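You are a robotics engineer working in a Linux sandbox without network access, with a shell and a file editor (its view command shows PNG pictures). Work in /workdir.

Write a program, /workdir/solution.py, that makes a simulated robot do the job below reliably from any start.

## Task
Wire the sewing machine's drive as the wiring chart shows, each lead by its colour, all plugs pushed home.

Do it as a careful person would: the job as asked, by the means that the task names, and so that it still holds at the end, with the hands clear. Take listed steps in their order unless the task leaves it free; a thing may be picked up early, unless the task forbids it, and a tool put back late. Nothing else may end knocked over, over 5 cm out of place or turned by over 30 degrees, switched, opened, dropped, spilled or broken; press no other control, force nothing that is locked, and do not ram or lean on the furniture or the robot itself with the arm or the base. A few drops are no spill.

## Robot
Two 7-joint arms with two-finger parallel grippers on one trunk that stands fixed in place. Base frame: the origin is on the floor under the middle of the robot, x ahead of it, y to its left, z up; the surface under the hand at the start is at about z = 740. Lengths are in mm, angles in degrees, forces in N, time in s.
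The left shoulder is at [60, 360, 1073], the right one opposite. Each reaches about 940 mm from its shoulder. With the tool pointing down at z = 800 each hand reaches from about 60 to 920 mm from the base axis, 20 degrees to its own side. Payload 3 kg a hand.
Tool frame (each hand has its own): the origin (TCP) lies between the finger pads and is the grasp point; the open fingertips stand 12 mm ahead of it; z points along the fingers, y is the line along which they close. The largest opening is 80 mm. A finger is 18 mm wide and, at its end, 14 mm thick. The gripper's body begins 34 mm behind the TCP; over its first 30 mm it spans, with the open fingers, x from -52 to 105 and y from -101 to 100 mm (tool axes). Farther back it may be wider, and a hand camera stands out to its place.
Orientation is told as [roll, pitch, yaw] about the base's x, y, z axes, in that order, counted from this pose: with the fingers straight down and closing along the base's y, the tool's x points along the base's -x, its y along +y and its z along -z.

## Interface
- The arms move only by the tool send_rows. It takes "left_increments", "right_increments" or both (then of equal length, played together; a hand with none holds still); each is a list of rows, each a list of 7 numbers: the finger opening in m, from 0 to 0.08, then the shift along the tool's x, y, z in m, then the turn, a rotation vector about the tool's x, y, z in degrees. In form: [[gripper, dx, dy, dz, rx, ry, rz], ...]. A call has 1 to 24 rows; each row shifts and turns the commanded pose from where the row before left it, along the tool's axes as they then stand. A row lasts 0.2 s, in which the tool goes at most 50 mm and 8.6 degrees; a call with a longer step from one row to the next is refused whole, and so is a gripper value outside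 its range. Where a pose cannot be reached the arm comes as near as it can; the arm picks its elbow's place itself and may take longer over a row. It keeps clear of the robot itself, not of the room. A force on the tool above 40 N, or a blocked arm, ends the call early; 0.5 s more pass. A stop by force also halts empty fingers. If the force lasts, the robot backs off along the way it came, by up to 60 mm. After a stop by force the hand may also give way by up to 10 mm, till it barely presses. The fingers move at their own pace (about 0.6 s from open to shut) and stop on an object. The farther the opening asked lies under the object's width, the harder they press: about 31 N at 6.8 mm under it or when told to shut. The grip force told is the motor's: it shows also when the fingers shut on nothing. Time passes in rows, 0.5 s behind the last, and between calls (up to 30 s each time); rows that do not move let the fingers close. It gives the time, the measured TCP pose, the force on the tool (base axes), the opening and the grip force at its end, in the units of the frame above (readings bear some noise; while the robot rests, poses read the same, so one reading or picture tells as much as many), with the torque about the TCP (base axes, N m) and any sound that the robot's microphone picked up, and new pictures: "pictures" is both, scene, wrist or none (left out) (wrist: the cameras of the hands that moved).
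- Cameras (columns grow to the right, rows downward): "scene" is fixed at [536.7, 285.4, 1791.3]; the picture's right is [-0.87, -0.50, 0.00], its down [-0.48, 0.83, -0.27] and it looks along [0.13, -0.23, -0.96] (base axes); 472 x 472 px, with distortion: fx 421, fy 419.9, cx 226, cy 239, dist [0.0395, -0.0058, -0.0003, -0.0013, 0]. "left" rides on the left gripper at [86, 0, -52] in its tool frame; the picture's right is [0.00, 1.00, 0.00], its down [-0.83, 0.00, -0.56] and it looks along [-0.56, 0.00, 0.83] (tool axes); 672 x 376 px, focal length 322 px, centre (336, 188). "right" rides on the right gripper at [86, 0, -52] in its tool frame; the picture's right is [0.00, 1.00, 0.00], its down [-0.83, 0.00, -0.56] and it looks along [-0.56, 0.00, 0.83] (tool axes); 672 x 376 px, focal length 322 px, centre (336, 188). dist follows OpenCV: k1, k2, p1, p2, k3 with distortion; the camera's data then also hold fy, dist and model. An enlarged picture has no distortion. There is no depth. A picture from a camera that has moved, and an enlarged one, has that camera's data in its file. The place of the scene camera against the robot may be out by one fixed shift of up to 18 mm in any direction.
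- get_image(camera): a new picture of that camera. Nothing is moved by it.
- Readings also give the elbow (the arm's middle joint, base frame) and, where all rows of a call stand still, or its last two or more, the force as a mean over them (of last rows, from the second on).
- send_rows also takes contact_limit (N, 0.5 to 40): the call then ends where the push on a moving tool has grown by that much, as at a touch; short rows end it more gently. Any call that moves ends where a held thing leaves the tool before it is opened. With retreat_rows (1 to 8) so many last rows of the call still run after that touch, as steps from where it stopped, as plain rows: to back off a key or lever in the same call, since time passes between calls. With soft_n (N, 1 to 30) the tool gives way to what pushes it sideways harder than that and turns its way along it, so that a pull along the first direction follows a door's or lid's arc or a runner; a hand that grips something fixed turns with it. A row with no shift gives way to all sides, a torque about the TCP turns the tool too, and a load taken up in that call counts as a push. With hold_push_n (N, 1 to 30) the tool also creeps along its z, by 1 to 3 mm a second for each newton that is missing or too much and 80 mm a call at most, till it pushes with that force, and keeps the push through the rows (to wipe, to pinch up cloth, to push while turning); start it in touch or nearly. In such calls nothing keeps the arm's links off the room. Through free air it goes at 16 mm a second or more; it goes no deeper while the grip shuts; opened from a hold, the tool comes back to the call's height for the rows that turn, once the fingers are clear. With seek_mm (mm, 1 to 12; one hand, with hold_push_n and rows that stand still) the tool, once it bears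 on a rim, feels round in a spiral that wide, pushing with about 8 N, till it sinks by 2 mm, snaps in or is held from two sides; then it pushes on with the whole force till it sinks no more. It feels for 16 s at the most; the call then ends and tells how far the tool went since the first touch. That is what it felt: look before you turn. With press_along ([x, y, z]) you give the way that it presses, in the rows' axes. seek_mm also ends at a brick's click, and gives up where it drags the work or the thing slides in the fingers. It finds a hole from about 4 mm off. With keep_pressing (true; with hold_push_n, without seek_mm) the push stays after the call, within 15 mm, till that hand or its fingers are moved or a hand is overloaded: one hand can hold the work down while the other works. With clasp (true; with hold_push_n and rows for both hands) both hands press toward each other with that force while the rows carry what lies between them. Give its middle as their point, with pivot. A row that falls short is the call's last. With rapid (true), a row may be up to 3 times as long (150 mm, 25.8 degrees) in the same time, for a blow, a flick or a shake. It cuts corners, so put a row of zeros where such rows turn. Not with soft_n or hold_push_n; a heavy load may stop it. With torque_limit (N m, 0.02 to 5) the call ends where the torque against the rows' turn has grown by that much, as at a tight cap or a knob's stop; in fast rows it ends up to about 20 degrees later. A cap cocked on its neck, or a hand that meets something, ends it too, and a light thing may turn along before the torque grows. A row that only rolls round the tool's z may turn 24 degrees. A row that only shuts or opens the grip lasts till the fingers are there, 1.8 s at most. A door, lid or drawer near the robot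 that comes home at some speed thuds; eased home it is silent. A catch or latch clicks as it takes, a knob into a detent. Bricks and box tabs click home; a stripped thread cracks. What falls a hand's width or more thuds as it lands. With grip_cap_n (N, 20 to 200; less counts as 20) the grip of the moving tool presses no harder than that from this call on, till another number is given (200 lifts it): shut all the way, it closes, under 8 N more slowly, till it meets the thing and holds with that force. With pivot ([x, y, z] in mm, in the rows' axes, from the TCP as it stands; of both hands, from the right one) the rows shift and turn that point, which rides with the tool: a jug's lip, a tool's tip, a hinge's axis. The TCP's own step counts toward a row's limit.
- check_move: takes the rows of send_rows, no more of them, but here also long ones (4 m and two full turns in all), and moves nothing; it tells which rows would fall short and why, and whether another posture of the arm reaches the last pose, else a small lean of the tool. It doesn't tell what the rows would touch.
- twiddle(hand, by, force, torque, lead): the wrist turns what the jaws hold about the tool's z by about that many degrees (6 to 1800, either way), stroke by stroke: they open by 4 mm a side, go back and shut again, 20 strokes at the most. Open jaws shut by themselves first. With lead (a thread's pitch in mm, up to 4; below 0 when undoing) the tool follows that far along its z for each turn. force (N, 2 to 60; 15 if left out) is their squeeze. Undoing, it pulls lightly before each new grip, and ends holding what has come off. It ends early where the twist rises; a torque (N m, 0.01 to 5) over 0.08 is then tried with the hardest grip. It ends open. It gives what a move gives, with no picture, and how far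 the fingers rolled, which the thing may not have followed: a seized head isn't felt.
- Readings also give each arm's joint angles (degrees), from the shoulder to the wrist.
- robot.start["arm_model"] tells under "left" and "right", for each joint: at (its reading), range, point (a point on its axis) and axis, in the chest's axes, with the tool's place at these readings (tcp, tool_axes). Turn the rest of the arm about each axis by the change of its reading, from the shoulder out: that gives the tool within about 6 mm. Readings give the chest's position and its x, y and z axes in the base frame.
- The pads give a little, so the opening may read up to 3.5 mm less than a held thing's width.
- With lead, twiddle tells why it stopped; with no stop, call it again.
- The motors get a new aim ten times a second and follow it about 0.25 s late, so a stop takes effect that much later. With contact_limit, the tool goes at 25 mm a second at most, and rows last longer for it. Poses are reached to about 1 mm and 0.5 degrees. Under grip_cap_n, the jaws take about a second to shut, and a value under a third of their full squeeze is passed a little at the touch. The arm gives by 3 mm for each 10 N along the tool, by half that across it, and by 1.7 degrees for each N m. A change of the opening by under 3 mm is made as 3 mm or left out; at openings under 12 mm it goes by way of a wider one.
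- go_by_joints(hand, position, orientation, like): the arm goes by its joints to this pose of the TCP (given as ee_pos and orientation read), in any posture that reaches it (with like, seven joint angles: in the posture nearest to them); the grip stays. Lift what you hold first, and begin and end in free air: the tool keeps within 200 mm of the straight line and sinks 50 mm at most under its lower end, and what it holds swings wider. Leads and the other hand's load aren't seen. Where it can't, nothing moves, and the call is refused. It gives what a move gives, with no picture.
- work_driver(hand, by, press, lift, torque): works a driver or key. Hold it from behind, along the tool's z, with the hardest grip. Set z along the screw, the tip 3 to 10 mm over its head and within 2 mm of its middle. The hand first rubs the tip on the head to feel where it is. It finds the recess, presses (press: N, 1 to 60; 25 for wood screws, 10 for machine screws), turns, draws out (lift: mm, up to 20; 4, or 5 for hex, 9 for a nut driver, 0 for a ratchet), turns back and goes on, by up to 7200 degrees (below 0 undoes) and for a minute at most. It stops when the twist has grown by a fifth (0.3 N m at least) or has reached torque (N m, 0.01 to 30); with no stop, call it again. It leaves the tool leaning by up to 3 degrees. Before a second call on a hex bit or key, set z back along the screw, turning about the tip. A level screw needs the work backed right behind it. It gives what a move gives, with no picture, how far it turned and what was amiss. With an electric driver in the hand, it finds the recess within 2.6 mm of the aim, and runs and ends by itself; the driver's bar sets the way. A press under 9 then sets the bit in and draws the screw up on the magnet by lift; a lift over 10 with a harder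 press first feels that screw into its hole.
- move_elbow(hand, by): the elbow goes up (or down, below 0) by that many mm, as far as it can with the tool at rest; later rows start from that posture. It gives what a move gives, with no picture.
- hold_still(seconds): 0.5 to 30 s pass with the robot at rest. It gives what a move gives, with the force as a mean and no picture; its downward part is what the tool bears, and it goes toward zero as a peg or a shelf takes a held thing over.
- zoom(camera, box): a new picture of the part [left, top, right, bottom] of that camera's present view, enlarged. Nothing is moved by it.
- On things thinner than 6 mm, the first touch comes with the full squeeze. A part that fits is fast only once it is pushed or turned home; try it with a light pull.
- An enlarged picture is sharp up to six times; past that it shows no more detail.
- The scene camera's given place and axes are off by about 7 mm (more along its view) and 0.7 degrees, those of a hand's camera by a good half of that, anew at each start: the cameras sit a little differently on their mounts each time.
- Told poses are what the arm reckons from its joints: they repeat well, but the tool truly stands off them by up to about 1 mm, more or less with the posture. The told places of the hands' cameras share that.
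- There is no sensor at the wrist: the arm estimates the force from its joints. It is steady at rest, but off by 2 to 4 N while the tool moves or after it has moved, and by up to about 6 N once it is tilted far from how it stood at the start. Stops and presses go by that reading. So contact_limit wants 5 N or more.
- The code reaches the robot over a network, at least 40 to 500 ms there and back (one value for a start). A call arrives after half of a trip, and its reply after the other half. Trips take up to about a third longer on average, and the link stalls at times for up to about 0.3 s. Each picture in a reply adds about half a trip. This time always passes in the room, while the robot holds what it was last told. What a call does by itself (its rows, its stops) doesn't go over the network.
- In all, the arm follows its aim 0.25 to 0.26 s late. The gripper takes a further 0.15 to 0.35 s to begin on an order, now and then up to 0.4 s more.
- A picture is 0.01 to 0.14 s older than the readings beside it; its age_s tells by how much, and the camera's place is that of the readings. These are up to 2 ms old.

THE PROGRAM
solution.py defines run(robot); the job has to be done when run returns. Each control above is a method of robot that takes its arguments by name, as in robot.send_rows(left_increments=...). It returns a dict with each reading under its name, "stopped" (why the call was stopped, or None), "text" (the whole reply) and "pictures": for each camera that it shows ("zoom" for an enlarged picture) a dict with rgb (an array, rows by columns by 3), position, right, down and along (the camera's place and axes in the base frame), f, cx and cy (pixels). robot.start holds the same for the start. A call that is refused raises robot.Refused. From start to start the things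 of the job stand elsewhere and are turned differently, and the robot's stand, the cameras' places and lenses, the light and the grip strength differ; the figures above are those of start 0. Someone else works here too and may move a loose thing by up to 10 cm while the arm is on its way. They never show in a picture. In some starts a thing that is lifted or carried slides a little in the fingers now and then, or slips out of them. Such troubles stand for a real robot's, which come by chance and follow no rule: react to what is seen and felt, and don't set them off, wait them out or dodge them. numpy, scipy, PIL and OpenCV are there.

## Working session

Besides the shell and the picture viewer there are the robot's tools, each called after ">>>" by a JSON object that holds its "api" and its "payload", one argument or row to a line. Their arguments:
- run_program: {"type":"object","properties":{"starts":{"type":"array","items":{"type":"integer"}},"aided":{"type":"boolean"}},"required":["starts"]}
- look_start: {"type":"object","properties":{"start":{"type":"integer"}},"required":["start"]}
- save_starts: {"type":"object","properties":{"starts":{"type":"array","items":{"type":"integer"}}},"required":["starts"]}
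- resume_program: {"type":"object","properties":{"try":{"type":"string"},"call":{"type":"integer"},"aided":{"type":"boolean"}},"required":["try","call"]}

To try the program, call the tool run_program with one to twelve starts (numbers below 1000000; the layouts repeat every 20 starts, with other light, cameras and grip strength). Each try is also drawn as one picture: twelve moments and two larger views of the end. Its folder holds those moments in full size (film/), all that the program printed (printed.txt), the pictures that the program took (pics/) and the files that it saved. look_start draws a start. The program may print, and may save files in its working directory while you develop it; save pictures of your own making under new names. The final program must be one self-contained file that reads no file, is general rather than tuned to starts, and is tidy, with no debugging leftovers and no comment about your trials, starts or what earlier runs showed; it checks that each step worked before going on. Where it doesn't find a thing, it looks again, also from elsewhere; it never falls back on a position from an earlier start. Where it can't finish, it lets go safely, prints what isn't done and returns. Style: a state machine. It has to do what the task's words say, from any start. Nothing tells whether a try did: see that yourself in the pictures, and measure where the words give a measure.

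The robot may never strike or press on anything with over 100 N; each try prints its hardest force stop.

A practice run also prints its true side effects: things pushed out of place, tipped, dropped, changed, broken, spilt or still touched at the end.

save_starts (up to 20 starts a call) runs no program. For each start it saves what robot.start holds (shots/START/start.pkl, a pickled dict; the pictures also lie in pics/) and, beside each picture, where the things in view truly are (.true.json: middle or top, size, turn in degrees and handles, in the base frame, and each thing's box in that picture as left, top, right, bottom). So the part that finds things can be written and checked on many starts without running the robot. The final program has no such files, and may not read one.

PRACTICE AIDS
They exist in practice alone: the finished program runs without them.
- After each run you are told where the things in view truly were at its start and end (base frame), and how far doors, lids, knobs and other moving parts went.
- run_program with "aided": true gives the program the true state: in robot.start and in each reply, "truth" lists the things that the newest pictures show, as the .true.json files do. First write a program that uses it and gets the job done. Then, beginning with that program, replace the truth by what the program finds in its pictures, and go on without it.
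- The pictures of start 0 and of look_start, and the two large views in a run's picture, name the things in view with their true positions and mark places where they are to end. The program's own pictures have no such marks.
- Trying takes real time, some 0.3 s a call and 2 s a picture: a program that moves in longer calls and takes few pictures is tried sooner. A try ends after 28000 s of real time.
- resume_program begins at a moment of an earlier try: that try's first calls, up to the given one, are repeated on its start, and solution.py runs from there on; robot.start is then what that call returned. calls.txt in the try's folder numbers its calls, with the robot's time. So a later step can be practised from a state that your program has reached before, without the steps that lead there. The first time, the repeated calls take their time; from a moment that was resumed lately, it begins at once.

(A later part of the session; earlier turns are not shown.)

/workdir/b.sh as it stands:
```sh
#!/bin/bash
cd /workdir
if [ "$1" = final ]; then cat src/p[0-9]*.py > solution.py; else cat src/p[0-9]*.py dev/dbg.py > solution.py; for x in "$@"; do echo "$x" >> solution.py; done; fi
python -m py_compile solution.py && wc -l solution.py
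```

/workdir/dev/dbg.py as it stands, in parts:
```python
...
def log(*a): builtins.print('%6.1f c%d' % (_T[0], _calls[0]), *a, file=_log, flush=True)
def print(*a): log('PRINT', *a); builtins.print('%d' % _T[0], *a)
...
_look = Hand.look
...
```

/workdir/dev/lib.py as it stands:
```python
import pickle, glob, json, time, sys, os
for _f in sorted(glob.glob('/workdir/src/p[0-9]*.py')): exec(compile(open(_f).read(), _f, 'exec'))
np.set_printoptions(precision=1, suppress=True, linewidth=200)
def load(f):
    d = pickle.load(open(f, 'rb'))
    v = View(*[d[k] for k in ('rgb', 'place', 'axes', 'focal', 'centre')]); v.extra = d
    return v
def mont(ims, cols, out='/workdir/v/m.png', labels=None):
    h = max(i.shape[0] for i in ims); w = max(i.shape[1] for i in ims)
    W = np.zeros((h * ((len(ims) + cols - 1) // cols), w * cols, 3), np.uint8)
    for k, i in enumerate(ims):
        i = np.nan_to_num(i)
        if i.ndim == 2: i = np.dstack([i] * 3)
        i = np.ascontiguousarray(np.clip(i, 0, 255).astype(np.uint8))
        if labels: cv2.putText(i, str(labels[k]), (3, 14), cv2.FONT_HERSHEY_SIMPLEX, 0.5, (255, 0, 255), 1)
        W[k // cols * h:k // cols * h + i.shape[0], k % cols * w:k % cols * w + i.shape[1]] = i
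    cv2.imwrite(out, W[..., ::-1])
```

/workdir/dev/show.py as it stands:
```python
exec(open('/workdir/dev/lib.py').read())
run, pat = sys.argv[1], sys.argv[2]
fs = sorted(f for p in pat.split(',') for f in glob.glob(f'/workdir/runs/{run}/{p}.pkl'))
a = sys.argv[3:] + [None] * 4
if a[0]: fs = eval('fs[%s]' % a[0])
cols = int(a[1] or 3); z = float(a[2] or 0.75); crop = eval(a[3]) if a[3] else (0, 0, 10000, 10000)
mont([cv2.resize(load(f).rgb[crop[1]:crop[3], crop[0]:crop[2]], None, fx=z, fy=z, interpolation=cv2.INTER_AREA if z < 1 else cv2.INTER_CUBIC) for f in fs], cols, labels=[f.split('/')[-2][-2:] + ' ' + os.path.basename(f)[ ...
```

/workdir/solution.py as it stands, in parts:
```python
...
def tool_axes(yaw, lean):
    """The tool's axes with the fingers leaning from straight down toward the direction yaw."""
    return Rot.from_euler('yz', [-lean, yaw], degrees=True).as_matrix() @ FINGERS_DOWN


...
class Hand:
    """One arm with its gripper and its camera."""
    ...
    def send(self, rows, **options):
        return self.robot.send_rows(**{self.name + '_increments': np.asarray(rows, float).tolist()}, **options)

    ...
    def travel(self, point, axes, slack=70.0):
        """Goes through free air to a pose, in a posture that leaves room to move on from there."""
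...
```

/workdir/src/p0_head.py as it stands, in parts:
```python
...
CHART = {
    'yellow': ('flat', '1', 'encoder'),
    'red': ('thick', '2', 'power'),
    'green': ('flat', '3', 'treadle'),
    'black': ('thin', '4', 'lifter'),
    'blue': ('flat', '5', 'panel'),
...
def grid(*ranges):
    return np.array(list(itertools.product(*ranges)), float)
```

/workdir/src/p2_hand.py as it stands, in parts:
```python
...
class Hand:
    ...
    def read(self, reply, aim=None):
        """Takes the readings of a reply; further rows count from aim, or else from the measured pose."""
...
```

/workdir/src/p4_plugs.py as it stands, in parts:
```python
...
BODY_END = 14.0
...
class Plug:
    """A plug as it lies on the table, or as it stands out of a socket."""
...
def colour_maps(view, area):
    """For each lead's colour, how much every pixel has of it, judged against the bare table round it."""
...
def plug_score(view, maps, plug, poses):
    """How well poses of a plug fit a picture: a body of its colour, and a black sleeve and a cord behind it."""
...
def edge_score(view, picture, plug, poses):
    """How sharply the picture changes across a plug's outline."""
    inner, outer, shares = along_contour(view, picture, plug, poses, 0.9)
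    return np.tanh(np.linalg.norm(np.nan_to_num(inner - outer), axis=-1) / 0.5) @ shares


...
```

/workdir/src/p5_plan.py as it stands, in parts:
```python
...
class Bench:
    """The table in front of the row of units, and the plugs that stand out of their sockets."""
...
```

```bash
cd /workdir; grep -h NOTE runs/014_start*/log.txt | grep -v hole | cut -c1-260; sed -n '/STATE carry/,/STATE look/p' runs/014_start0/log.txt | sed -E 's/J \[[^]]*\]//; s/ +/ /g' | cut -c1-230 | head -34
```

```text
  55.9 c32 NOTE white lamp (0, 8) 6:-0.4(-0.2,-0.2) 14:-0.3(-0.0,-0.5) 22:-0.0(0.2,-0.4) 30:17.7(0.5,1.0) 6:17.7(0.4,1.2)
  65.8 c36 NOTE white lamp (2.5, 0) 6:12.1(-0.3,0.4) 14:12.1(-0.1,0.4)
  74.1 c40 NOTE white lamp (0, -2.5) 6:7.5(0.1,0.3) 14:9.4(0.6,0.7)
  83.4 c44 NOTE white lamp (0, 2.5) 6:14.7(-0.1,-0.9) 14:17.4(-0.4,0.2)
 101.3 c54 NOTE white lamp (0, 0) 6:10.9(-0.2,-0.3) 10:12.2(-0.3,-0.1) 14:15.9(-0.2,1.7) 18:15.9(-0.0,1.5) 22:16.2(0.5,1.2) 26:16.2(0.5,1.2) 30:16.2(0.6,1.2) 35:16.2(0.6,1.2)
 148.4 c79 NOTE white 6 (0, 8) 6:-0.3(0.1,-0.0) 14:-0.2(0.3,-0.0) 22:0.5(0.1,-1.4) 30:11.7(0.4,-5.5) 6:11.7(0.4,-5.4)
 158.8 c83 NOTE white 6 (2.5, 0) 6:11.5(0.0,0.5) 14:11.5(0.5,0.5)
 167.8 c87 NOTE white 6 (0, -2.5) 6:11.6(-0.4,-0.0) 14:11.7(-0.3,0.1)
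 176.9 c91 NOTE white 6 (0, 2.5) 6:11.6(-0.4,0.3) 14:11.7(0.5,0.1)
 196.0 c101 NOTE white 6 (0, 0) 6:11.5(-0.4,-0.5) 10:11.5(-0.3,-0.4) 14:11.5(-0.2,-0.6) 18:11.8(-0.7,-0.2) 22:13.1(-0.2,-0.5) 26:14.0(-0.2,-1.0) 30:14.1(-0.2,-1.1) 35:14.1(-0.2,-1.1)
 262.7 c139 NOTE green treadle (0, 8) 6:-0.4(0.1,-0.2) 14:-0.4(0.1,-0.3) 22:-0.3(0.0,-0.7) 30:-0.1(-0.7,-0.3) 6:-0.6(0.0,-0.6)
 268.4 c143 NOTE green treadle (2.5, 0) 6:-0.3(-0.3,0.3) 14:-0.2(-0.3,0.2)
 274.9 c147 NOTE green treadle (0, -2.5) 6:5.8(-0.2,0.5) 14:6.3(-0.1,0.5)
 281.4 c151 NOTE green treadle (0, 2.5) 6:-0.3(0.6,-0.5) 14:-0.2(0.6,-0.5)
 290.8 c156 NOTE green treadle (0, 0) 6:2.0(-0.5,-0.4) 10:8.2(-0.1,-0.5) 14:12.7(-0.3,-0.2)SNAP
  65.0 c32 NOTE white lamp (0, 8) 6:0.3(-0.0,-0.6) 14:0.4(0.1,-0.7) 22:19.6(-0.2,0.9) 30:19.6(-0.1,0.8) 6:19.6(-0.1,0.8)
  76.7 c36 NOTE white lamp (2.5, 0) 6:14.6(0.1,0.3) 14:15.5(0.6,0.9)
  87.3 c40 NOTE white lamp (0, -2.5) 6:8.5(-0.9,-0.7) 14:13.2(0.7,1.5)
  97.8 c44 NOTE white lamp (0, 2.5) 6:15.7(-0.5,-1.7) 14:19.8(-0.7,0.3)
 117.0 c54 NOTE white lamp (0, 0) 6:15.4(-0.4,0.6) 10:16.0(-0.2,0.6) 14:17.0(0.2,0.6) 18:17.0(0.2,0.6) 22:17.0(0.2,0.6) 26:17.0(0.2,0.6) 30:17.0(0.2,0.6) 35:17.0(0.2,0.6)
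 171.6 c79 NOTE white 6 (0, 8) 6:0.1(0.1,-0.4) 14:0.2(0.4,-0.6) 22:1.5(0.4,-1.2) 30:11.0(1.3,-3.9) 6:11.0(1.2,-3.9)
 183.4 c83 NOTE white 6 (2.5, 0) 6:10.8(-0.0,0.6) 14:10.8(0.2,0.7)
 193.9 c87 NOTE white 6 (0, -2.5) 6:12.1(-0.6,-1.5) 14:13.6(-0.9,-2.0)
 204.4 c91 NOTE white 6 (0, 2.5) 6:10.9(1.3,1.4) 14:11.2(0.9,1.2)
 224.6 c101 NOTE white 6 (0, 0) 6:11.4(-0.0,-0.7) 10:11.4(0.4,-0.5) 14:11.5(0.2,-0.6) 18:11.7(0.4,-0.6) 22:13.7(0.3,-2.2) 26:13.7(0.3,-2.2) 30:13.7(0.3,-2.2) 35:13.7(0.3,-2.2)
 299.2 c137 NOTE green treadle (0, 8) 6:-0.5(0.2,-0.2) 14:-0.5(0.4,0.1) 22:-0.4(0.4,-0.1) 30:0.0(0.5,-0.6) 6:-0.1(0.3,-0.7)
 306.1 c141 NOTE green treadle (2.5, 0) 6:-0.2(-0.2,1.2) 14:-0.2(-0.1,1.1)
 314.0 c145 NOTE green treadle (0, -2.5) 6:1.2(-0.3,-0.1) 14:5.8(-0.4,-0.1)
 321.7 c149 NOTE green treadle (0, 2.5) 6:-0.1(-0.1,0.3) 14:-0.1(0.0,0.3)
 332.5 c154 NOTE green treadle (0, 0) 6:0.8(0.2,-0.8) 10:8.0(-0.3,-1.4) 14:12.9(-0.5,-0.9)SNAP
  53.0 c32 NOTE white lamp (0, 8) 6:0.2(0.2,0.2) 14:0.2(0.2,-0.0) 22:1.4(-0.2,-1.3) 30:19.3(0.6,1.3) 6:19.2(0.5,1.2)
  63.2 c36 NOTE white lamp (2.5, 0) 6:19.3(0.3,-0.1) 14:19.4(0.2,-0.1)
  72.6 c40 NOTE white lamp (0, -2.5) 6:19.3(0.0,-0.1) 14:19.3(0.0,-0.1)
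  82.2 c44 NOTE white lamp (0, 2.5) 6:18.6(-0.6,-0.3) 14:18.6(-0.5,-0.2)
  96.2 c54 NOTE white lamp (0, 0) 6:17.6(-0.4,-0.6) 10:17.5(-0.3,-0.6) 14:17.5(-0.3,-0.6) 18:17.5(-0.3,-0.6) 22:17.5(-0.3,-0.6) 26:17.5(-0.3,-0.6) 30:17.5(-0.3,-0.6) 35:17.5(-0.3,-0.6)
 33.5 c20 STATE carry right
 35.8 c21 send r {'contact_limit': 10} [535.5, -45.9, 796.2] [0.1, -30.1, 74.1] F [0.5, 1.0, -0.2] w 11.6 31.1 
 36.9 c22 send r [534.6, -45.8, 816.5] [0.1, -30.1, 74.1] F [0.3, 1.4, -1.3] w 11.6 31.3 
 38.5 c23 go_b r [612.3, -166.2, 820.5] [1.4, -22.5, 35.8] F [0.6, 2.2, -1.4] w 11.6 30.7 
 40.3 c24 go_b r [689.1, -284.9, 823.6] [0.0, -30.1, -0.2] F [-0.2, 2.2, -2.5] w 11.6 31.6 
 41.6 c25 send r [709.0, -285.0, 808.7] [0.0, -30.1, -0.2] F [0.1, 1.8, -1.9] w 11.6 31.5 
 43.2 c26 send r {'contact_limit': 10} [709.0, -284.9, 783.7] [0.0, -30.1, -0.1] F [0.0, 1.1, -2.1] w 11.6 31.0 
 44.5 c27 send r [709.5, -284.5, 791.6] [0.0, -30.1, -0.1] F [-1.1, 1.4, -3.0] w 11.6 30.8 
 46.4 c28 send r {'contact_limit': 6} [713.3, -284.8, 791.5] [0.0, -30.1, -0.1] F [-0.8, 2.6, -3.0] w 11.6 31.5 stopped in row 6 (right): the force on the tool changed by as much as was asked
 48.3 c29 send r {'contact_limit': 14} [713.4, -284.6, 791.2] [0.0, -29.8, -0.2] F [0.8, 2.0, -2.9] w 11.6 31.0 stopped in row 6 (right): the force on the tool changed by as much as was asked
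 50.6 c30 send r {'contact_limit': 22} [713.7, -284.4, 791.3] [0.2, -29.4, -0.3] F [-1.3, 2.6, -2.9] w 11.6 31.3 stopped in row 8 (right): the force on the tool changed by as much as was asked
 54.7 c31 send r {'contact_limit': 30} [731.4, -284.1, 792.7] [0.0, -30.1, -0.2] F [-1.3, 0.7, -3.0] w 0.0 24.2 stopped in row 18 (right): the force on the tool passed its limit at 46 N 
 55.9 c32 send r {'contact_limit': 6} [731.4, -284.2, 792.9] [0.0, -30.1, -0.2] F [-0.6, 0.9, -2.7] w 0.0 24.5 stopped in row 3 (right): the force on the tool changed by as much as was asked
 55.9 c32 NOTE white lamp (0, 8) 6:-0.4(-0.2,-0.2) 14:-0.3(-0.0,-0.5) 22:-0.0(0.2,-0.4) 30:17.7(0.5,1.0) 6:17.7(0.4,1.2)
 58.8 c33 send r [709.8, -284.9, 792.6] [-0.1, -30.1, -0.2] F [1.0, 2.8, -2.6] w 0.0 24.4 
 60.1 c34 send r [709.9, -282.1, 783.5] [-0.1, -30.1, -0.2] F [-1.0, 1.6, -2.1] w 0.0 24.6 
 64.0 c35 send r {'contact_limit': 6} [725.8, -282.4, 784.1] [-0.1, -30.1, -0.2] F [-1.7, 1.7, -1.9] w 0.0 24.3 stopped in row 16 (right): the force on the tool changed by as much as was asked
 65.8 c36 send r {'contact_limit': 14} [725.8, -282.2, 784.1] [-0.1, -29.8, -0.2] F [-1.9, 2.4, -1.9] w 0.0 24.2 stopped in row 6 (right): the force on the tool changed by as much as was asked
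 65.8 c36 NOTE white lamp (2.5, 0) 6:12.1(-0.3,0.4) 14:12.1(-0.1,0.4)
 68.3 c37 send r [710.4, -282.3, 783.5] [-0.1, -29.8, -0.2] F [-0.7, 2.4, -1.9] w 0.0 23.9 
 69.2 c38 send r [710.5, -283.9, 781.2] [-0.1, -29.8, -0.2] F [-0.4, 2.1, -2.1] w 0.0 23.8 
 72.2 c39 send r {'contact_limit': 6} [721.2, -284.5, 781.5] [-0.1, -29.9, -0.2] F [-1.6, 3.0, -1.3] w 0.0 23.9 stopped in row 12 (right): the force on the tool changed by as much as was asked
 74.1 c40 send r {'contact_limit': 14} [723.1, -284.0, 781.9] [-0.1, -29.8, -0.2] F [-2.0, 1.6, 0.6] w 0.0 23.7 stopped in row 6 (right): the force on the tool changed by as much as was asked
 74.1 c40 NOTE white lamp (0, -2.5) 6:7.5(0.1,0.3) 14:9.4(0.6,0.7)
 76.2 c41 send r [710.4, -283.8, 780.1] [-0.1, -29.8, -0.2] F [-0.8, 2.1, -0.9] w 0.0 24.1 
 77.2 c42 send r [709.9, -285.0, 784.5] [-0.1, -29.8, -0.2] F [-0.6, 2.2, -1.8] w 0.0 23.8 
 81.6 c43 send r {'contact_limit': 6} [728.4, -284.7, 785.3] [-0.1, -29.8, -0.2] F [-0.7, 2.2, -0.6] w 0.0 24.0 stopped in row 18 (right): the force on the tool changed by as much as was asked
 83.4 c44 send r {'contact_limit': 14} [731.1, -285.0, 786.4] [-0.1, -29.5, -0.1] F [-10.4, 2.4, 2.6] w 0.0 23.7 
 83.4 c44 NOTE white lamp (0, 2.5) 6:14.7(-0.1,-0.9) 14:17.4(-0.4,0.2)
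 86.7 c45 send r [708.9, -285.4, 785.4] [-0.1, -29.8, -0.2] F [1.1, 0.9, -2.6] w 0.0 24.6 
 87.6 c46 send r [709.1, -285.5, 783.2] [-0.1, -29.8, -0.2] F [-0.1, 1.8, -1.9] w 0.0 24.0 
 91.5 c47 send r {'contact_limit': 6} [724.6, -284.8, 783.4] [-0.1, -29.8, -0.2] F [-1.2, 2.2, -0.9] w 0.0 23.7 stopped in row 16 (right): the force on the tool changed by as much as was asked
 93.2 c48 send r {'contact_limit': 10} [725.9, -284.9, 783.6] [-0.1, -29.8, -0.2] F [-3.7, 1.4, 0.0] w 0.0 24.0 stopped in row 5 (right): the force on the tool changed by as much as was asked
 95.2 c49 send r {'contact_limit': 14} [729.6, -284.8, 785.4] [-0.1, -29.9, -0.2] F [-2.3, 1.8, 1.7] w 0.0 24.2 stopped in row 7 (right): the force on the tool changed by as much as was asked
```

```bash
cd /workdir; cat > dev/t_poke.py <<'EOF'
import re,sys,glob
for f in sorted(glob.glob('/workdir/runs/013_start*/log.txt')):
    L=open(f).read().split('\n'); g=''; cur=None
    for l in L:
        if '  grasp' in l: g=l.split('grasp')[1].split('(')[0]+' '+l.split(' cpu')[0].split()[-1]
        if 'STATE find_hole' in l: cur=[]
        elif 'STATE' in l and cur is not None:
            if len(cur)>1 and ('black' in g or 'white' in g):
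                x0=min(c[0] for c in cur); print(f[-14:-8],g,' '.join('%.1f(%.0f,%.0f)'%(c[0]-x0,c[1]-cur[0][1],c[2]-cur[0][2]) for c in cur[:9]))
            cur=None
        elif cur is not None and "'contact_limit': 6" in l:
            cur.append(eval(re.search(r'\} (\[[^]]*\])',l).group(1)))
EOF
python dev/t_poke.py | head -30; for r in 013_start3 013_start4 013_start5 013_start7; do grep -A7 "STATE push_from_behind" runs/$r/log.txt | grep -E "limit': 30" | sed -E 's/J \[[^]]*\]//; s/ +/ /g' | cut -c1-200; done; ls runs/013_start3 | grep -v pkl
```

```text
start1  white lamp 0.0(0,0) 0.2(3,3) 0.4(2,1) 0.2(4,-0) 0.5(1,-2) 2.3(-1,-1) 1.4(-1,0) 0.2(-0,6) 0.2(4,4)
start3  white lamp 0.2(0,0) 0.0(-3,2) 3.6(0,1)
start3  black lifter 3.1(0,0) 3.8(-1,1) 3.6(-0,2) 0.0(0,-2) 0.0(-1,-2) 0.1(-3,-1) 0.0(-2,1) 0.7(-1,4) 3.3(1,4)
start3  black 4 4.4(0,0) 3.7(-0,2) 4.4(0,1) 1.3(0,-1) 2.2(-0,-3) 0.3(-3,-2) 0.2(-4,2) 0.5(-1,4) 0.6(2,3)
start3  black 4 4.1(0,0) 0.4(-1,2) 2.9(0,2) 0.2(2,-1) 0.2(-1,-3) 0.0(-3,-0) 0.4(-3,1) 0.5(-1,4) 0.5(1,4)
start3  black 4 4.9(0,0) 4.0(-0,3) 4.5(0,1) 3.3(1,-1) 2.7(0,-3) 0.7(-3,-1) 0.4(-3,1) 0.8(-0,5) 0.6(2,4)
start3  black 4 3.6(0,0) 1.4(-0,2) 2.7(0,1) 0.6(1,-1) 0.0(-1,-3) 0.2(-3,-1) 0.4(-3,1) 0.2(-1,4) 1.1(1,2)
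start3  black 4 4.5(0,0) 4.1(0,1) 4.6(0,2) 0.7(1,-2) 0.7(-0,-3) 0.8(-3,-2) 0.0(-2,2) 4.3(-0,4)
start4  white lamp 3.3(0,0) 0.0(-2,2) 3.1(1,1) 0.5(1,-1) 0.4(-1,-2) 0.1(-3,-1) 0.2(-3,2) 0.0(-1,4) 0.2(2,4)
start4  white lamp 3.0(0,0) 1.4(0,2) 2.3(0,2) 0.1(2,-1) 0.1(-0,-3) 0.2(-2,-0) 0.2(-2,2) 1.2(-0,4) 3.3(2,4)
start4  white lamp 3.7(0,0) 0.6(-1,2) 2.2(0,2) 1.3(1,-0) 0.5(-1,-3) 0.0(-3,-1) 0.3(-3,1) 0.2(-1,4) 0.2(1,4)
start4  white lamp 3.6(0,0) 3.0(-0,1) 2.6(1,1) 0.1(2,-2) 0.0(-1,-3) 0.1(-3,-1) 0.2(-2,0) 0.2(-1,4) 3.5(2,3)
start4  white 6 2.0(0,0) 1.9(-0,2) 2.3(-0,2) 0.2(0,-2) 0.0(-0,-3) 0.1(-3,-1) 0.1(-3,0) 2.8(-0,3) 2.6(1,4)
start4  white 6 3.2(0,0) 0.1(-1,2) 3.1(0,2) 0.5(1,-1) 0.0(-1,-3) 0.1(-3,-1) 0.1(-3,2) 0.9(0,4) 3.3(0,4)
start4  black lifter 3.2(0,0) 3.6(-1,1) 2.9(0,1) 0.8(1,-1) 0.3(-0,-4) 0.1(-3,-2) 0.0(-3,0) 0.1(-1,4) 0.3(2,3)
start5  white 6 0.7(0,0) 0.5(1,4) 0.6(2,2) 2.0(1,0) 2.5(1,-1) 1.5(-0,-1) 0.4(-3,3) 0.4(0,5) 0.4(3,5)
start5  white 6 2.1(0,0) 2.7(-0,2) 2.0(1,1) 0.1(4,-2) 0.1(-1,-2) 0.0(-2,-1) 1.9(-1,1) 0.3(-1,4) 0.2(2,4)
start5  black lifter 0.0(0,0) 0.2(0,2) 0.5(1,2)
start5  black 4 2.7(0,0) 2.1(1,2) 2.0(1,2) 0.0(4,-1) 0.0(1,-2) 0.4(-2,-1) 2.1(-0,1) 0.1(-0,4) 0.1(2,4)
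start5  black 4 0.7(0,0) 0.0(0,3) 0.2(3,1) 0.1(2,-1) 0.2(1,-3) 0.4(-2,-1) 2.0(-0,3) 2.2(-0,3) 0.2(2,4)
start5  black 4 1.1(0,0) 0.4(0,2) 1.4(1,0) 0.3(2,-2) 0.2(0,-2) 0.0(-2,-2) 1.9(-1,1)
start5  white 6 3.7(0,0) 2.1(0,2) 2.9(2,2) 0.5(3,-1) 0.2(0,-3) 0.2(-2,-2) 2.9(-0,2) 0.5(-1,4) 0.1(2,4)
start5  white 6 2.7(0,0) 1.0(0,2) 0.0(3,2) 3.0(1,-1) 3.0(0,-2) 1.3(-0,-1) 0.1(-4,1) 0.2(-0,5) 0.0(3,4)
start5  white 6 2.8(0,0) 2.9(0,2) 2.8(1,1) 0.1(4,-1) 0.2(-1,-3) 0.2(-2,-0) 1.3(-0,1) 0.1(-2,5) 0.1(3,4)
start5  white 6 2.3(0,0) 1.2(0,2) 2.9(0,2) 0.0(4,-1) 0.2(-1,-2) 0.3(-3,-1) 2.3(-0,2) 1.5(0,4) 3.2(0,4)
start6  black lifter 3.1(0,0) 2.8(-1,2) 2.7(0,1) 0.1(2,-1) 0.2(-0,-2) 0.0(-3,-1) 0.7(-2,1) 0.2(-1,5) 3.9(1,3)
start6  black 4 4.0(0,0) 3.9(-0,2) 3.4(0,2) 0.1(3,-0) 0.2(-0,-3) 0.4(-2,-2) 1.6(-1,1) 0.0(-2,5) 0.3(2,3)
start6  black 4 4.2(0,0) 4.1(-0,2) 3.1(1,2) 0.0(3,-1) 0.5(-0,-3) 0.4(-2,-1) 4.1(-1,1)
start6  white lamp 0.0(0,0) 3.8(-0,2)
start7  black 4 3.2(0,0) 2.2(0,2) 2.9(1,2) 0.3(3,-1) 0.2(0,-2) 0.1(-2,-1) 2.7(-1,2) 0.5(-1,4) 0.2(3,4)
 444.5 c266 send l {'contact_limit': 30} [614.3, 119.4, 777.5] [0.0, -30.4, 0.1] F [-0.4, 2.3, 0.0] w 8.0 0.1 
1889.5 c1193 send r {'contact_limit': 30} [603.5, -96.6, 778.3] [-0.4, -29.7, 0.7] F [-2.7, 1.3, -0.2] w 8.6 1.2 heard: snap|stopped in row 20 (right): the force on the tool changed by as much as was 
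 340.5 c183 send r {'contact_limit': 30} [603.2, -5.1, 776.3] [-0.6, -29.6, 0.9] F [-2.2, -1.8, 1.9] w 18.0 0.0 heard: snap|stopped in row 20 (right): the force on the tool changed by as much as was a
 109.0 c62 send l {'contact_limit': 30} [648.2, 195.1, 778.1] [-0.3, -29.5, -0.1] F [-5.5, 1.7, 3.3] w 8.8 3.1 stopped in row 17 (left): the force on the tool changed by as much as was asked
1643.2 c1033 send r {'contact_limit': 30} [653.2, -18.6, 776.4] [-0.2, -29.4, 0.3] F [-7.3, 0.3, -1.1] w 8.8 0.4 heard: snap|stopped in row 20 (right): the force on the tool changed by as much as was 
calls.txt
film
film.png
log.txt
pics
printed.txt
solution.py
```

```bash
cd /workdir; python dev/show.py '013_start3' '*_look' '[5:30:4]'.strip 2>/dev/null; python dev/show.py '013_start3' '*_look' '4:28:4' 2 1.0; grep -E "pic 0(17|24|32|40|46|51)_look" -A2 runs/013_start3/log.txt | grep -E "plugs|grasp" | cut -c1-250
```

```text
 188.5 c111   plugs yellow(563.2 104.2 -76 m0.90) yellow(529.0 93.7 -77 m0.86) red(512.2 347.1 -100 m0.89) red(564.0 346.5 -78 m0.87) green(435.5 282.0 -89 m0.76) green(399.3 281.0 -89 m0.71) black(464.5 -9.0 84 m0.75) black(494.4 -8.0 67 m0.75)
 188.5 c111   grasp red(564.0 346.5 -78 m0.87) BODY (561 349 -48) sk30 ln30 op42 c5.1 power cpu 3.0
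 401.0 c243   plugs yellow(483.9 89.1 -84 m0.80) yellow(513.4 95.4 -74 m0.80) red(458.4 389.4 -102 m0.68) red(479.3 384.9 -90 m0.66) green(442.5 274.2 -53 m0.96) black(465.2 -8.4 83 m0.79) black(494.9 -7.5 68 m0.71)
 401.0 c243   grasp green(442.5 274.2 -53 m0.96) TRUE (437 281 -53) sk0 ln30 op23 c2.5 3 cpu 3.0
 654.4 c413   plugs yellow(514.5 94.1 -76 m0.81) yellow(485.0 87.4 -84 m0.76) black(499.9 40.0 64 m0.88) blue(478.9 -90.9 142 m0.67) blue(499.8 -81.3 128 m0.62)
 654.4 c413   grasp black(499.9 40.0 64 m0.88) TRUE (496 32 64) sk0 ln26 op19 c2.3 4 cpu 1.8
 992.6 c650   plugs yellow(514.0 94.7 -68 m0.82) yellow(484.9 88.0 -87 m0.78) black(423.4 71.1 87 m0.85) blue(479.0 -90.4 144 m0.65) blue(499.7 -80.9 126 m0.58)
 992.6 c650   grasp black(423.4 71.1 87 m0.85) BODY (425 67 109) sk22 ln10 op30 c4.4 4 cpu 2.2
1145.1 c739   plugs yellow(477.9 85.1 -50 m0.61) yellow(460.4 75.7 -50 m0.60) red(417.8 369.1 -74 m0.81) red(392.8 374.5 -102 m0.77)
1145.1 c739   grasp red(392.8 374.5 -102 m0.77) CORD (405 425 -107) sk0 ln10 op18 c6.9 power cpu 2.4
1263.7 c802   plugs yellow(431.5 89.7 -51 m0.68) yellow(410.5 81.6 -65 m0.62)
1263.7 c802   grasp yellow(410.5 81.6 -65 m0.62) CORD (379 151 -65) sk0 ln30 op18 c7.5 encoder cpu 1.3
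```

View /workdir/v/m.png

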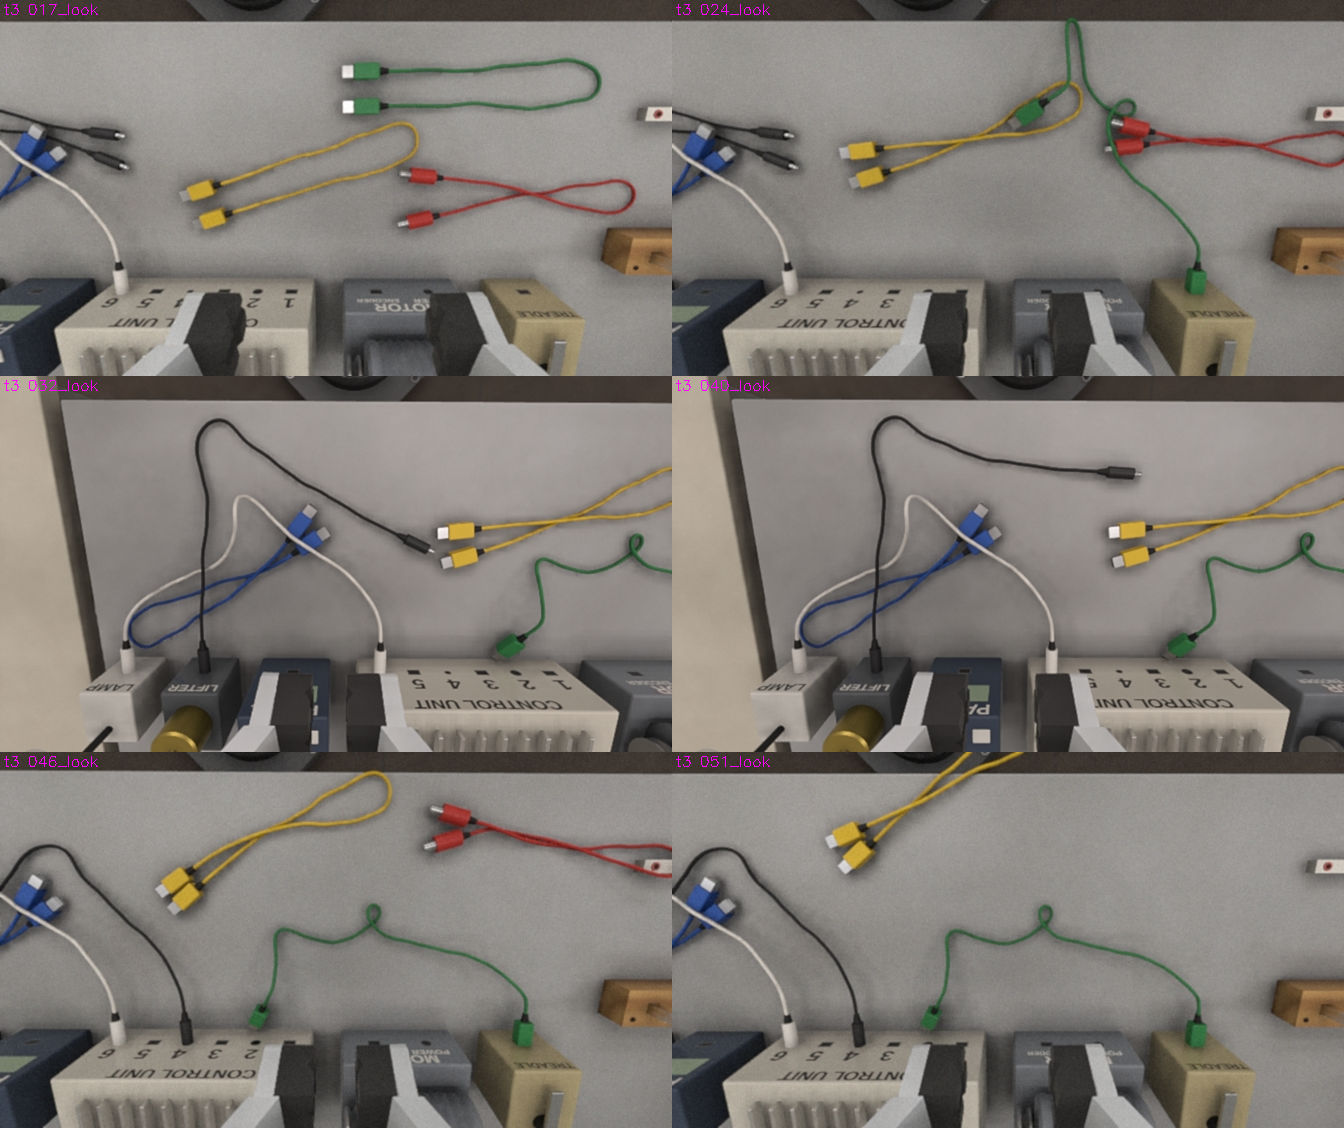

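```bash
cd /workdir; grep -l check_move dev/*.py; grep -rh -i -E "fall short|falls short|would " runs/00*/printed.txt runs/00*/log.txt 2>/dev/null | cut -c1-400 | head -8; cat runs/01*/log.txt | grep -oE "stopped[^|]*" | sed -E 's/[0-9]+/N/g; s/(left|right)/H/g' | cut -c1-140 | sort | uniq -c | sort -rn | head -14; cat runs/01*/log.txt | grep -oE "heard: [a-z, ]*" | sort | uniq -c | sort -rn | head
```

```text
    stopped in row 6 (left hand): the arm was blocked (arm near the other arm); the commanded pose is now the measured one [679.9, 77.8, 811.8] [0.7, -22.4, -0.7] F [0.2, 2.0, -2.0] T [-0.04, 0.13, -0.11] w 11.9 31.1 t 63.3 ["right hand out of reach, approached as far as the arm can: row 4, 5, 6 (row 4: the arm would meet the robot's body; short by 0.0 mm and 0.0 degrees)", 'the right tool went si
    990 stopped in row N (H): the force on the tool changed by as much as was asked
     98 stopped (H): the force on the tool passed its limit at N N 
     35 stopped in row N (H hand): it sank and bears again, or is held from two sides; the commanded pose is now the measured one
     14 stopped in row N (H hand): the force on the tool changed by as much as was asked; the commanded pose now lies on the row's line, as far alon
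      4 stopped in row N (H): the held thing H the tool
      4 stopped (H): the held thing H the tool
      2 stopped in row N (H hand): the force on the tool passed its limit at N N (the readings are from after the stop); the commanded pose is now t
      1 stopped in row N (H): the force on the tool passed its limit at N N 
    113 heard: snap
      5 heard: pop
      3 heard: thud
      1 heard: thud, thud
      1 heard: pop, pop, thud
```

```bash
cd /workdir; cat runs/01*/log.txt | grep -oE "the commanded pose now lies[^|]*" | sort | uniq -c | head -3; cat > dev/x2.py <<'EOF'

def run(robot):
    h = Hand(robot, 'left')
    r = robot.check_move(left_increments=[[0.08, 0, 0, 0.05, 0, 0, 10]] * 3); builtins.print({k: v for k, v in r.items() if k != 'pictures'})
    r = robot.check_move(left_increments=[[0.08, -0.2, 0, 0.0, 0, 0, 0]] * 4); builtins.print({k: v for k, v in r.items() if k != 'pictures'})
    h.travel(np.array([420., 150, 800]), tool_axes(0, 30))
    h.opening = 0
    r = h.send([[0, *(np.array([0, 0, -0.004]) @ h.axes), 0, 0, 0]] * 16, contact_limit=9); builtins.print(r['text'])
    r = h.send([[0, 0, 0, 0, 0, 0, 0]] * 6, hold_push_n=20, press_along=(-Z @ h.axes).tolist()); builtins.print(r['left_ee_pos'], r['left_ft_force'], r['stopped'])
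    r = h.send([[0, 0, 0, 0, 0, 0, 0]] * 3); builtins.print(r['left_ee_pos'], r['left_ft_force'], r['stopped'])
    r = h.send([[0, *(np.array([0, 0, -0.0004]) @ h.axes), 0, 0, 0]] * 10, contact_limit=1); builtins.print(r['left_ee_pos'], r['left_ft_force'], r['stopped'])
    r = h.send([[0, *(np.array([0, 0, 0.002]) @ h.axes), 0, 0, 0]] * 5); builtins.print(r['left_ee_pos'], r['left_ft_force'], r['stopped'])
EOF
./b.sh; cat dev/x2.py >> solution.py
```

```text
     14 the commanded pose now lies on the row's line, as far along as the tool got
1118 solution.py
```

>>> {"api": "run_program", "payload": {
  "starts": [0],
  "aided": true
}}

```text
start 0: the program ran to its end; ended at 15 s after 9 calls; force stops 0; side effects: none; picture: runs/015_start0/film.png
truly, at the start (base frame, mm): red lead middle [710.0, 291.0, 743.0]; red plug middle [697.0, 145.0, 749.0], turned -23.0 degrees; red plug middle [664.0, 159.0, 749.0], turned -23.0 degrees; yellow lead middle [574.0, 377.0, 744.0]; yellow plug middle [609.0, 234.0, 747.0], turned 8.0 degrees; yellow plug middle [573.0, 235.0, 747.0], turned 5.0 degrees; green lead middle [541.0, 336.0, 743.0]; green plug middle [532.0, 192.0, 747.0], turned -9.0 degrees; green plug middle [497.0, 199.0, 747.0], turned -9.0 degrees; blue lead middle [617.0, -113.0, 744.0]; blue plug middle [700.0, 0.0, 747.0], turned -24.0 degrees; blue plug middle [668.0, 28.0, 747.0], turned -28.0 degrees; black lead middle [601.0, -60.0, 744.0]; black plug middle [609.0, 80.0, 746.0], turned 6.0 degrees; black plug middle [573.0, 81.0, 746.0], turned 1.0 degrees; white lead middle [481.0, -168.0, 743.0]
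truly, at the end (base frame, mm): red lead middle [710.0, 291.0, 743.0]; red plug middle [697.0, 145.0, 749.0], turned -23.0 degrees; red plug middle [664.0, 159.0, 749.0], turned -23.0 degrees; yellow lead middle [574.0, 377.0, 744.0]; yellow plug middle [609.0, 234.0, 747.0], turned 8.0 degrees; yellow plug middle [573.0, 235.0, 747.0], turned 5.0 degrees; green lead middle [541.0, 336.0, 743.0]; green plug middle [532.0, 192.0, 747.0], turned -9.0 degrees; green plug middle [497.0, 199.0, 747.0], turned -9.0 degrees; blue lead middle [617.0, -113.0, 744.0]; blue plug middle [700.0, 0.0, 747.0], turned -24.0 degrees; blue plug middle [668.0, 28.0, 747.0], turned -28.0 degrees; black lead middle [601.0, -60.0, 744.0]; black plug middle [609.0, 80.0, 746.0], turned 6.0 degrees; black plug middle [573.0, 81.0, 746.0], turned 1.0 degrees; white lead middle [481.0, -168.0, 743.0]
 90, 'foot_top_z': [740.0, 754.0]}, {'name': 'green plug', 'centre': [497.0, 199.0, 747.0], 'size': [17.0, 14.0, 51.0], 'yaw': -9.0, 'tilt': 90, 'foot_top_z': [740.0, 754.0]}, {'name': 'blue lead', 'centre': [617.0, -113.0, 744.0], 'corners': [[550.0, -197.0, 742.0], [574.0, -213.0, 742.0], [690.0, -22.0, 747.0], [657.0, 7.0, 747.0]], 'top_z': 747.0}, {'name': 'blue plug', 'centre': [700.0, 0.0, 747.0], 'size': [17.0, 14.0, 51.0], 'yaw': -24.0, 'tilt': 90, 'foot_top_z': [740.0, 754.0]}, {'name': 'blue plug', 'centre': [668.0, 28.0, 747.0], 'size': [17.0, 14.0, 51.0], 'yaw': -28.0, 'tilt': 90, 'foot_top_z': [740.0, 754.0]}, {'name': 'black lead', 'centre': [601.0, -60.0, 744.0], 'corners': [[574.0, 59.0, 746.0], [597.0, -168.0, 751.0], [626.0, -161.0, 745.0], [611.0, 59.0, 746.0]], 'top_z': 751.0}, {'name': 'black plug', 'centre': [609.0, 80.0, 746.0], 'size': [13.0, 13.0, 48.0], 'yaw': 6.0, 'tilt':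 90, 'foot_top_z': [739.0, 754.0]}, {'name': 'black plug', 'centre': [573.0, 81.0, 746.0], 'size': [13.0, 13.0, 48.0], 'yaw': 1.0, 'tilt': 90, 'foot_top_z': [739.0, 754.0]}, {'name': 'white lead', 'centre': [481.0, -168.0, 743.0], 'corners': [[437.0, -265.0, 742.0], [467.0, -274.0, 742.0], [532.0, -58.0, 746.0], [497.0, -48.0, 746.0]], 'top_z': 746.0}]}
t: 8.4
left_ee_pos: [420.5, 149.4, 741.4]
left_orientation: [0.3, -29.7, -0.2]
left_ft_force: [-4.0, -0.7, 0.3]
left_ft_torque: [0.06, -0.29, 0.28]
left_grip_width: 0.0
left_finger_force: 24.2
left_joint angles: [76.5, 42.9, -33.3, 156.7, 3.6, -32.7, 50.8]
left_elbow: [166.0, 112.1, 1257.9]
left hand out of reach, approached as far as the arm can: row 16 (row 16: joint 6 at its end (1 is at the shoulder); short by 6.0 mm and 0.0 degrees)
right_ee_pos: [652.6, -206.4, 1034.3]
right_orientation: [0.0, 0.0, 0.0]
right_ft_force: [1.7, 1.1, -1.4]
right_ft_torque: [-0.23, 0.15, 0.18]
right_grip_width: 79.9
right_finger_force: 0.1
right_joint angles: [10.4, 12.8, 4.5, 107.3, -1.1, 59.8, 15.3]
right_elbow: [207.1, -327.1, 1363.0]
left joints allow a turn about the tool's z of: [270.0, -80.0]
chest position: [0.1, -0.0, 1073.0]
chest axes: [[1.0, 0.0, 0.0], [0.0, 1.0, 0.0], [0.0, 0.0, 1.0]]
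[420.4, 150.2, 736.8] [-2.7, -1.3, 0.9] None
[420.5, 150.1, 736.9] [-2.7, -1.3, 0.8] None
[421.1, 150.2, 735.9] [-2.1, -1.3, 0.8] stopped in row 10 (left hand): the force on the tool changed by as much as was asked; the commanded pose now lies on the row's line, as far along as the tool got
[421.0, 150.4, 745.4] [-2.4, -0.7, -0.4] None
```

```bash
cd /workdir; head -2 runs/015_start0/printed.txt | sed -E "s/'truth'.*//" | cut -c1-900
```

```text
{'stopped': None, 'text': 'every row is in reach', 'every row is in reach': '', 
{'stopped': None, 'text': 'left hand would fall short: row 2, 3, 4 (row 2: the arm is stretched; short by 62.0 mm and 0.0 degrees; no clear posture reaches the last pose from here)', 'left hand would fall short': 'row 2, 3, 4 (row 2: the arm is stretched; short by 62.0 mm and 0.0 degrees; no clear posture reaches the last pose from here)', 
```

```bash
cd /workdir; cat > dev/t_seat.py <<'EOF'
exec(open('/workdir/dev/lib.py').read())
rows=[]; ims=[]; labs=[]
for f in sorted(glob.glob('/workdir/runs/013_start*/*_look.pkl'))[::5]:
    v=load(f); d=v.extra
    if not d['sockets'] or abs(v.place[2]-1110)>15: continue
    b=Bench(np.mean([d['sockets'][n] for n in '123456'],0)); maps=colour_maps(v,b.area)
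    for colour,(kind,*names) in CHART.items():
        if names[1] not in d['sockets']: continue
        for n in names:
            s=d['sockets'][n]
            p=fit_seated(v,maps,colour,s)
            rows.append((colour,n in d['seated'],p.match,s[0]-BODY_END-p.x,f[-24:-9],n))
for c in CHART:
    for st in (True,False):
        r=[x for x in rows if x[0]==c and x[1]==st]
        if not r: continue
        m=np.array([x[2] for x in r]); g=np.array([x[3] for x in r])
        print(c,st,len(r),'match',np.round(np.percentile(m,[0,10,50,90,100]),2).tolist(),'gap',np.percentile(g,[0,10,50,90,100]))
pickle.dump(rows,open('/workdir/v/seat.pkl','wb'))
EOF
cat >> src/p4_plugs.py <<'EOF'
def fit_seated(view, maps, colour, socket):
    """The plug that best fits a picture as standing straight out of a socket, home or not."""
    plug = Plug(colour, socket[0] - BODY_END, socket[1], 0.0, seated=True)
    poses = plug.pose + grid(np.arange(-12, 2.1, 0.5), np.arange(-2, 2.1), [-6, 0, 6])
    matches = plug_score(view, maps, plug, poses)
    best = np.argmax(matches + edge_score(view, maps['all'], plug, poses))
    return Plug(colour, *poses[best], matches[best], True)


EOF
python dev/t_seat.py
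```

```text
yellow True 14 match [0.11, 0.74, 0.88, 0.94, 0.95] gap [-2.  -2.  -1.5  4.  12. ]
yellow False 26 match [0.0, 0.0, 0.0, 0.0, 0.06] gap [-2.  -1.5  2.   6.5  7.5]
red True 14 match [0.0, 0.08, 0.73, 0.9, 0.91] gap [-2.  -2.  -1.5  4.6  5.5]
red False 26 match [0.0, 0.0, 0.0, 0.0, 0.0] gap [-2.  -2.   2.8  5.8  7.5]
green True 16 match [0.0, 0.0, 0.43, 0.61, 0.7] gap [-1.  -0.2  0.8  2.5  2.5]
green False 24 match [0.0, 0.0, 0.0, 0.0, 0.0] gap [1.  1.  1.5 2.  2.5]
black True 21 match [0.04, 0.31, 0.41, 0.78, 0.79] gap [-1.  -0.5  0.   5.   6.5]
black False 31 match [-0.04, 0.01, 0.02, 0.03, 0.05] gap [0.  1.  2.  3.  4.5]
blue True 23 match [0.37, 0.44, 0.52, 0.74, 0.81] gap [-2.  -2.  -1.  -0.1  2.5]
blue False 29 match [-0.01, -0.0, 0.0, 0.0, 0.01] gap [-2.  -1.5  3.   9.3 12. ]
white True 28 match [-0.05, -0.0, 0.64, 0.86, 0.89] gap [-2.  -2.  -1.5  3.9 11.5]
white False 24 match [-0.01, -0.01, -0.0, 0.0, 0.0] gap [-2.  -1.7  1.8  6.9 10. ]
```

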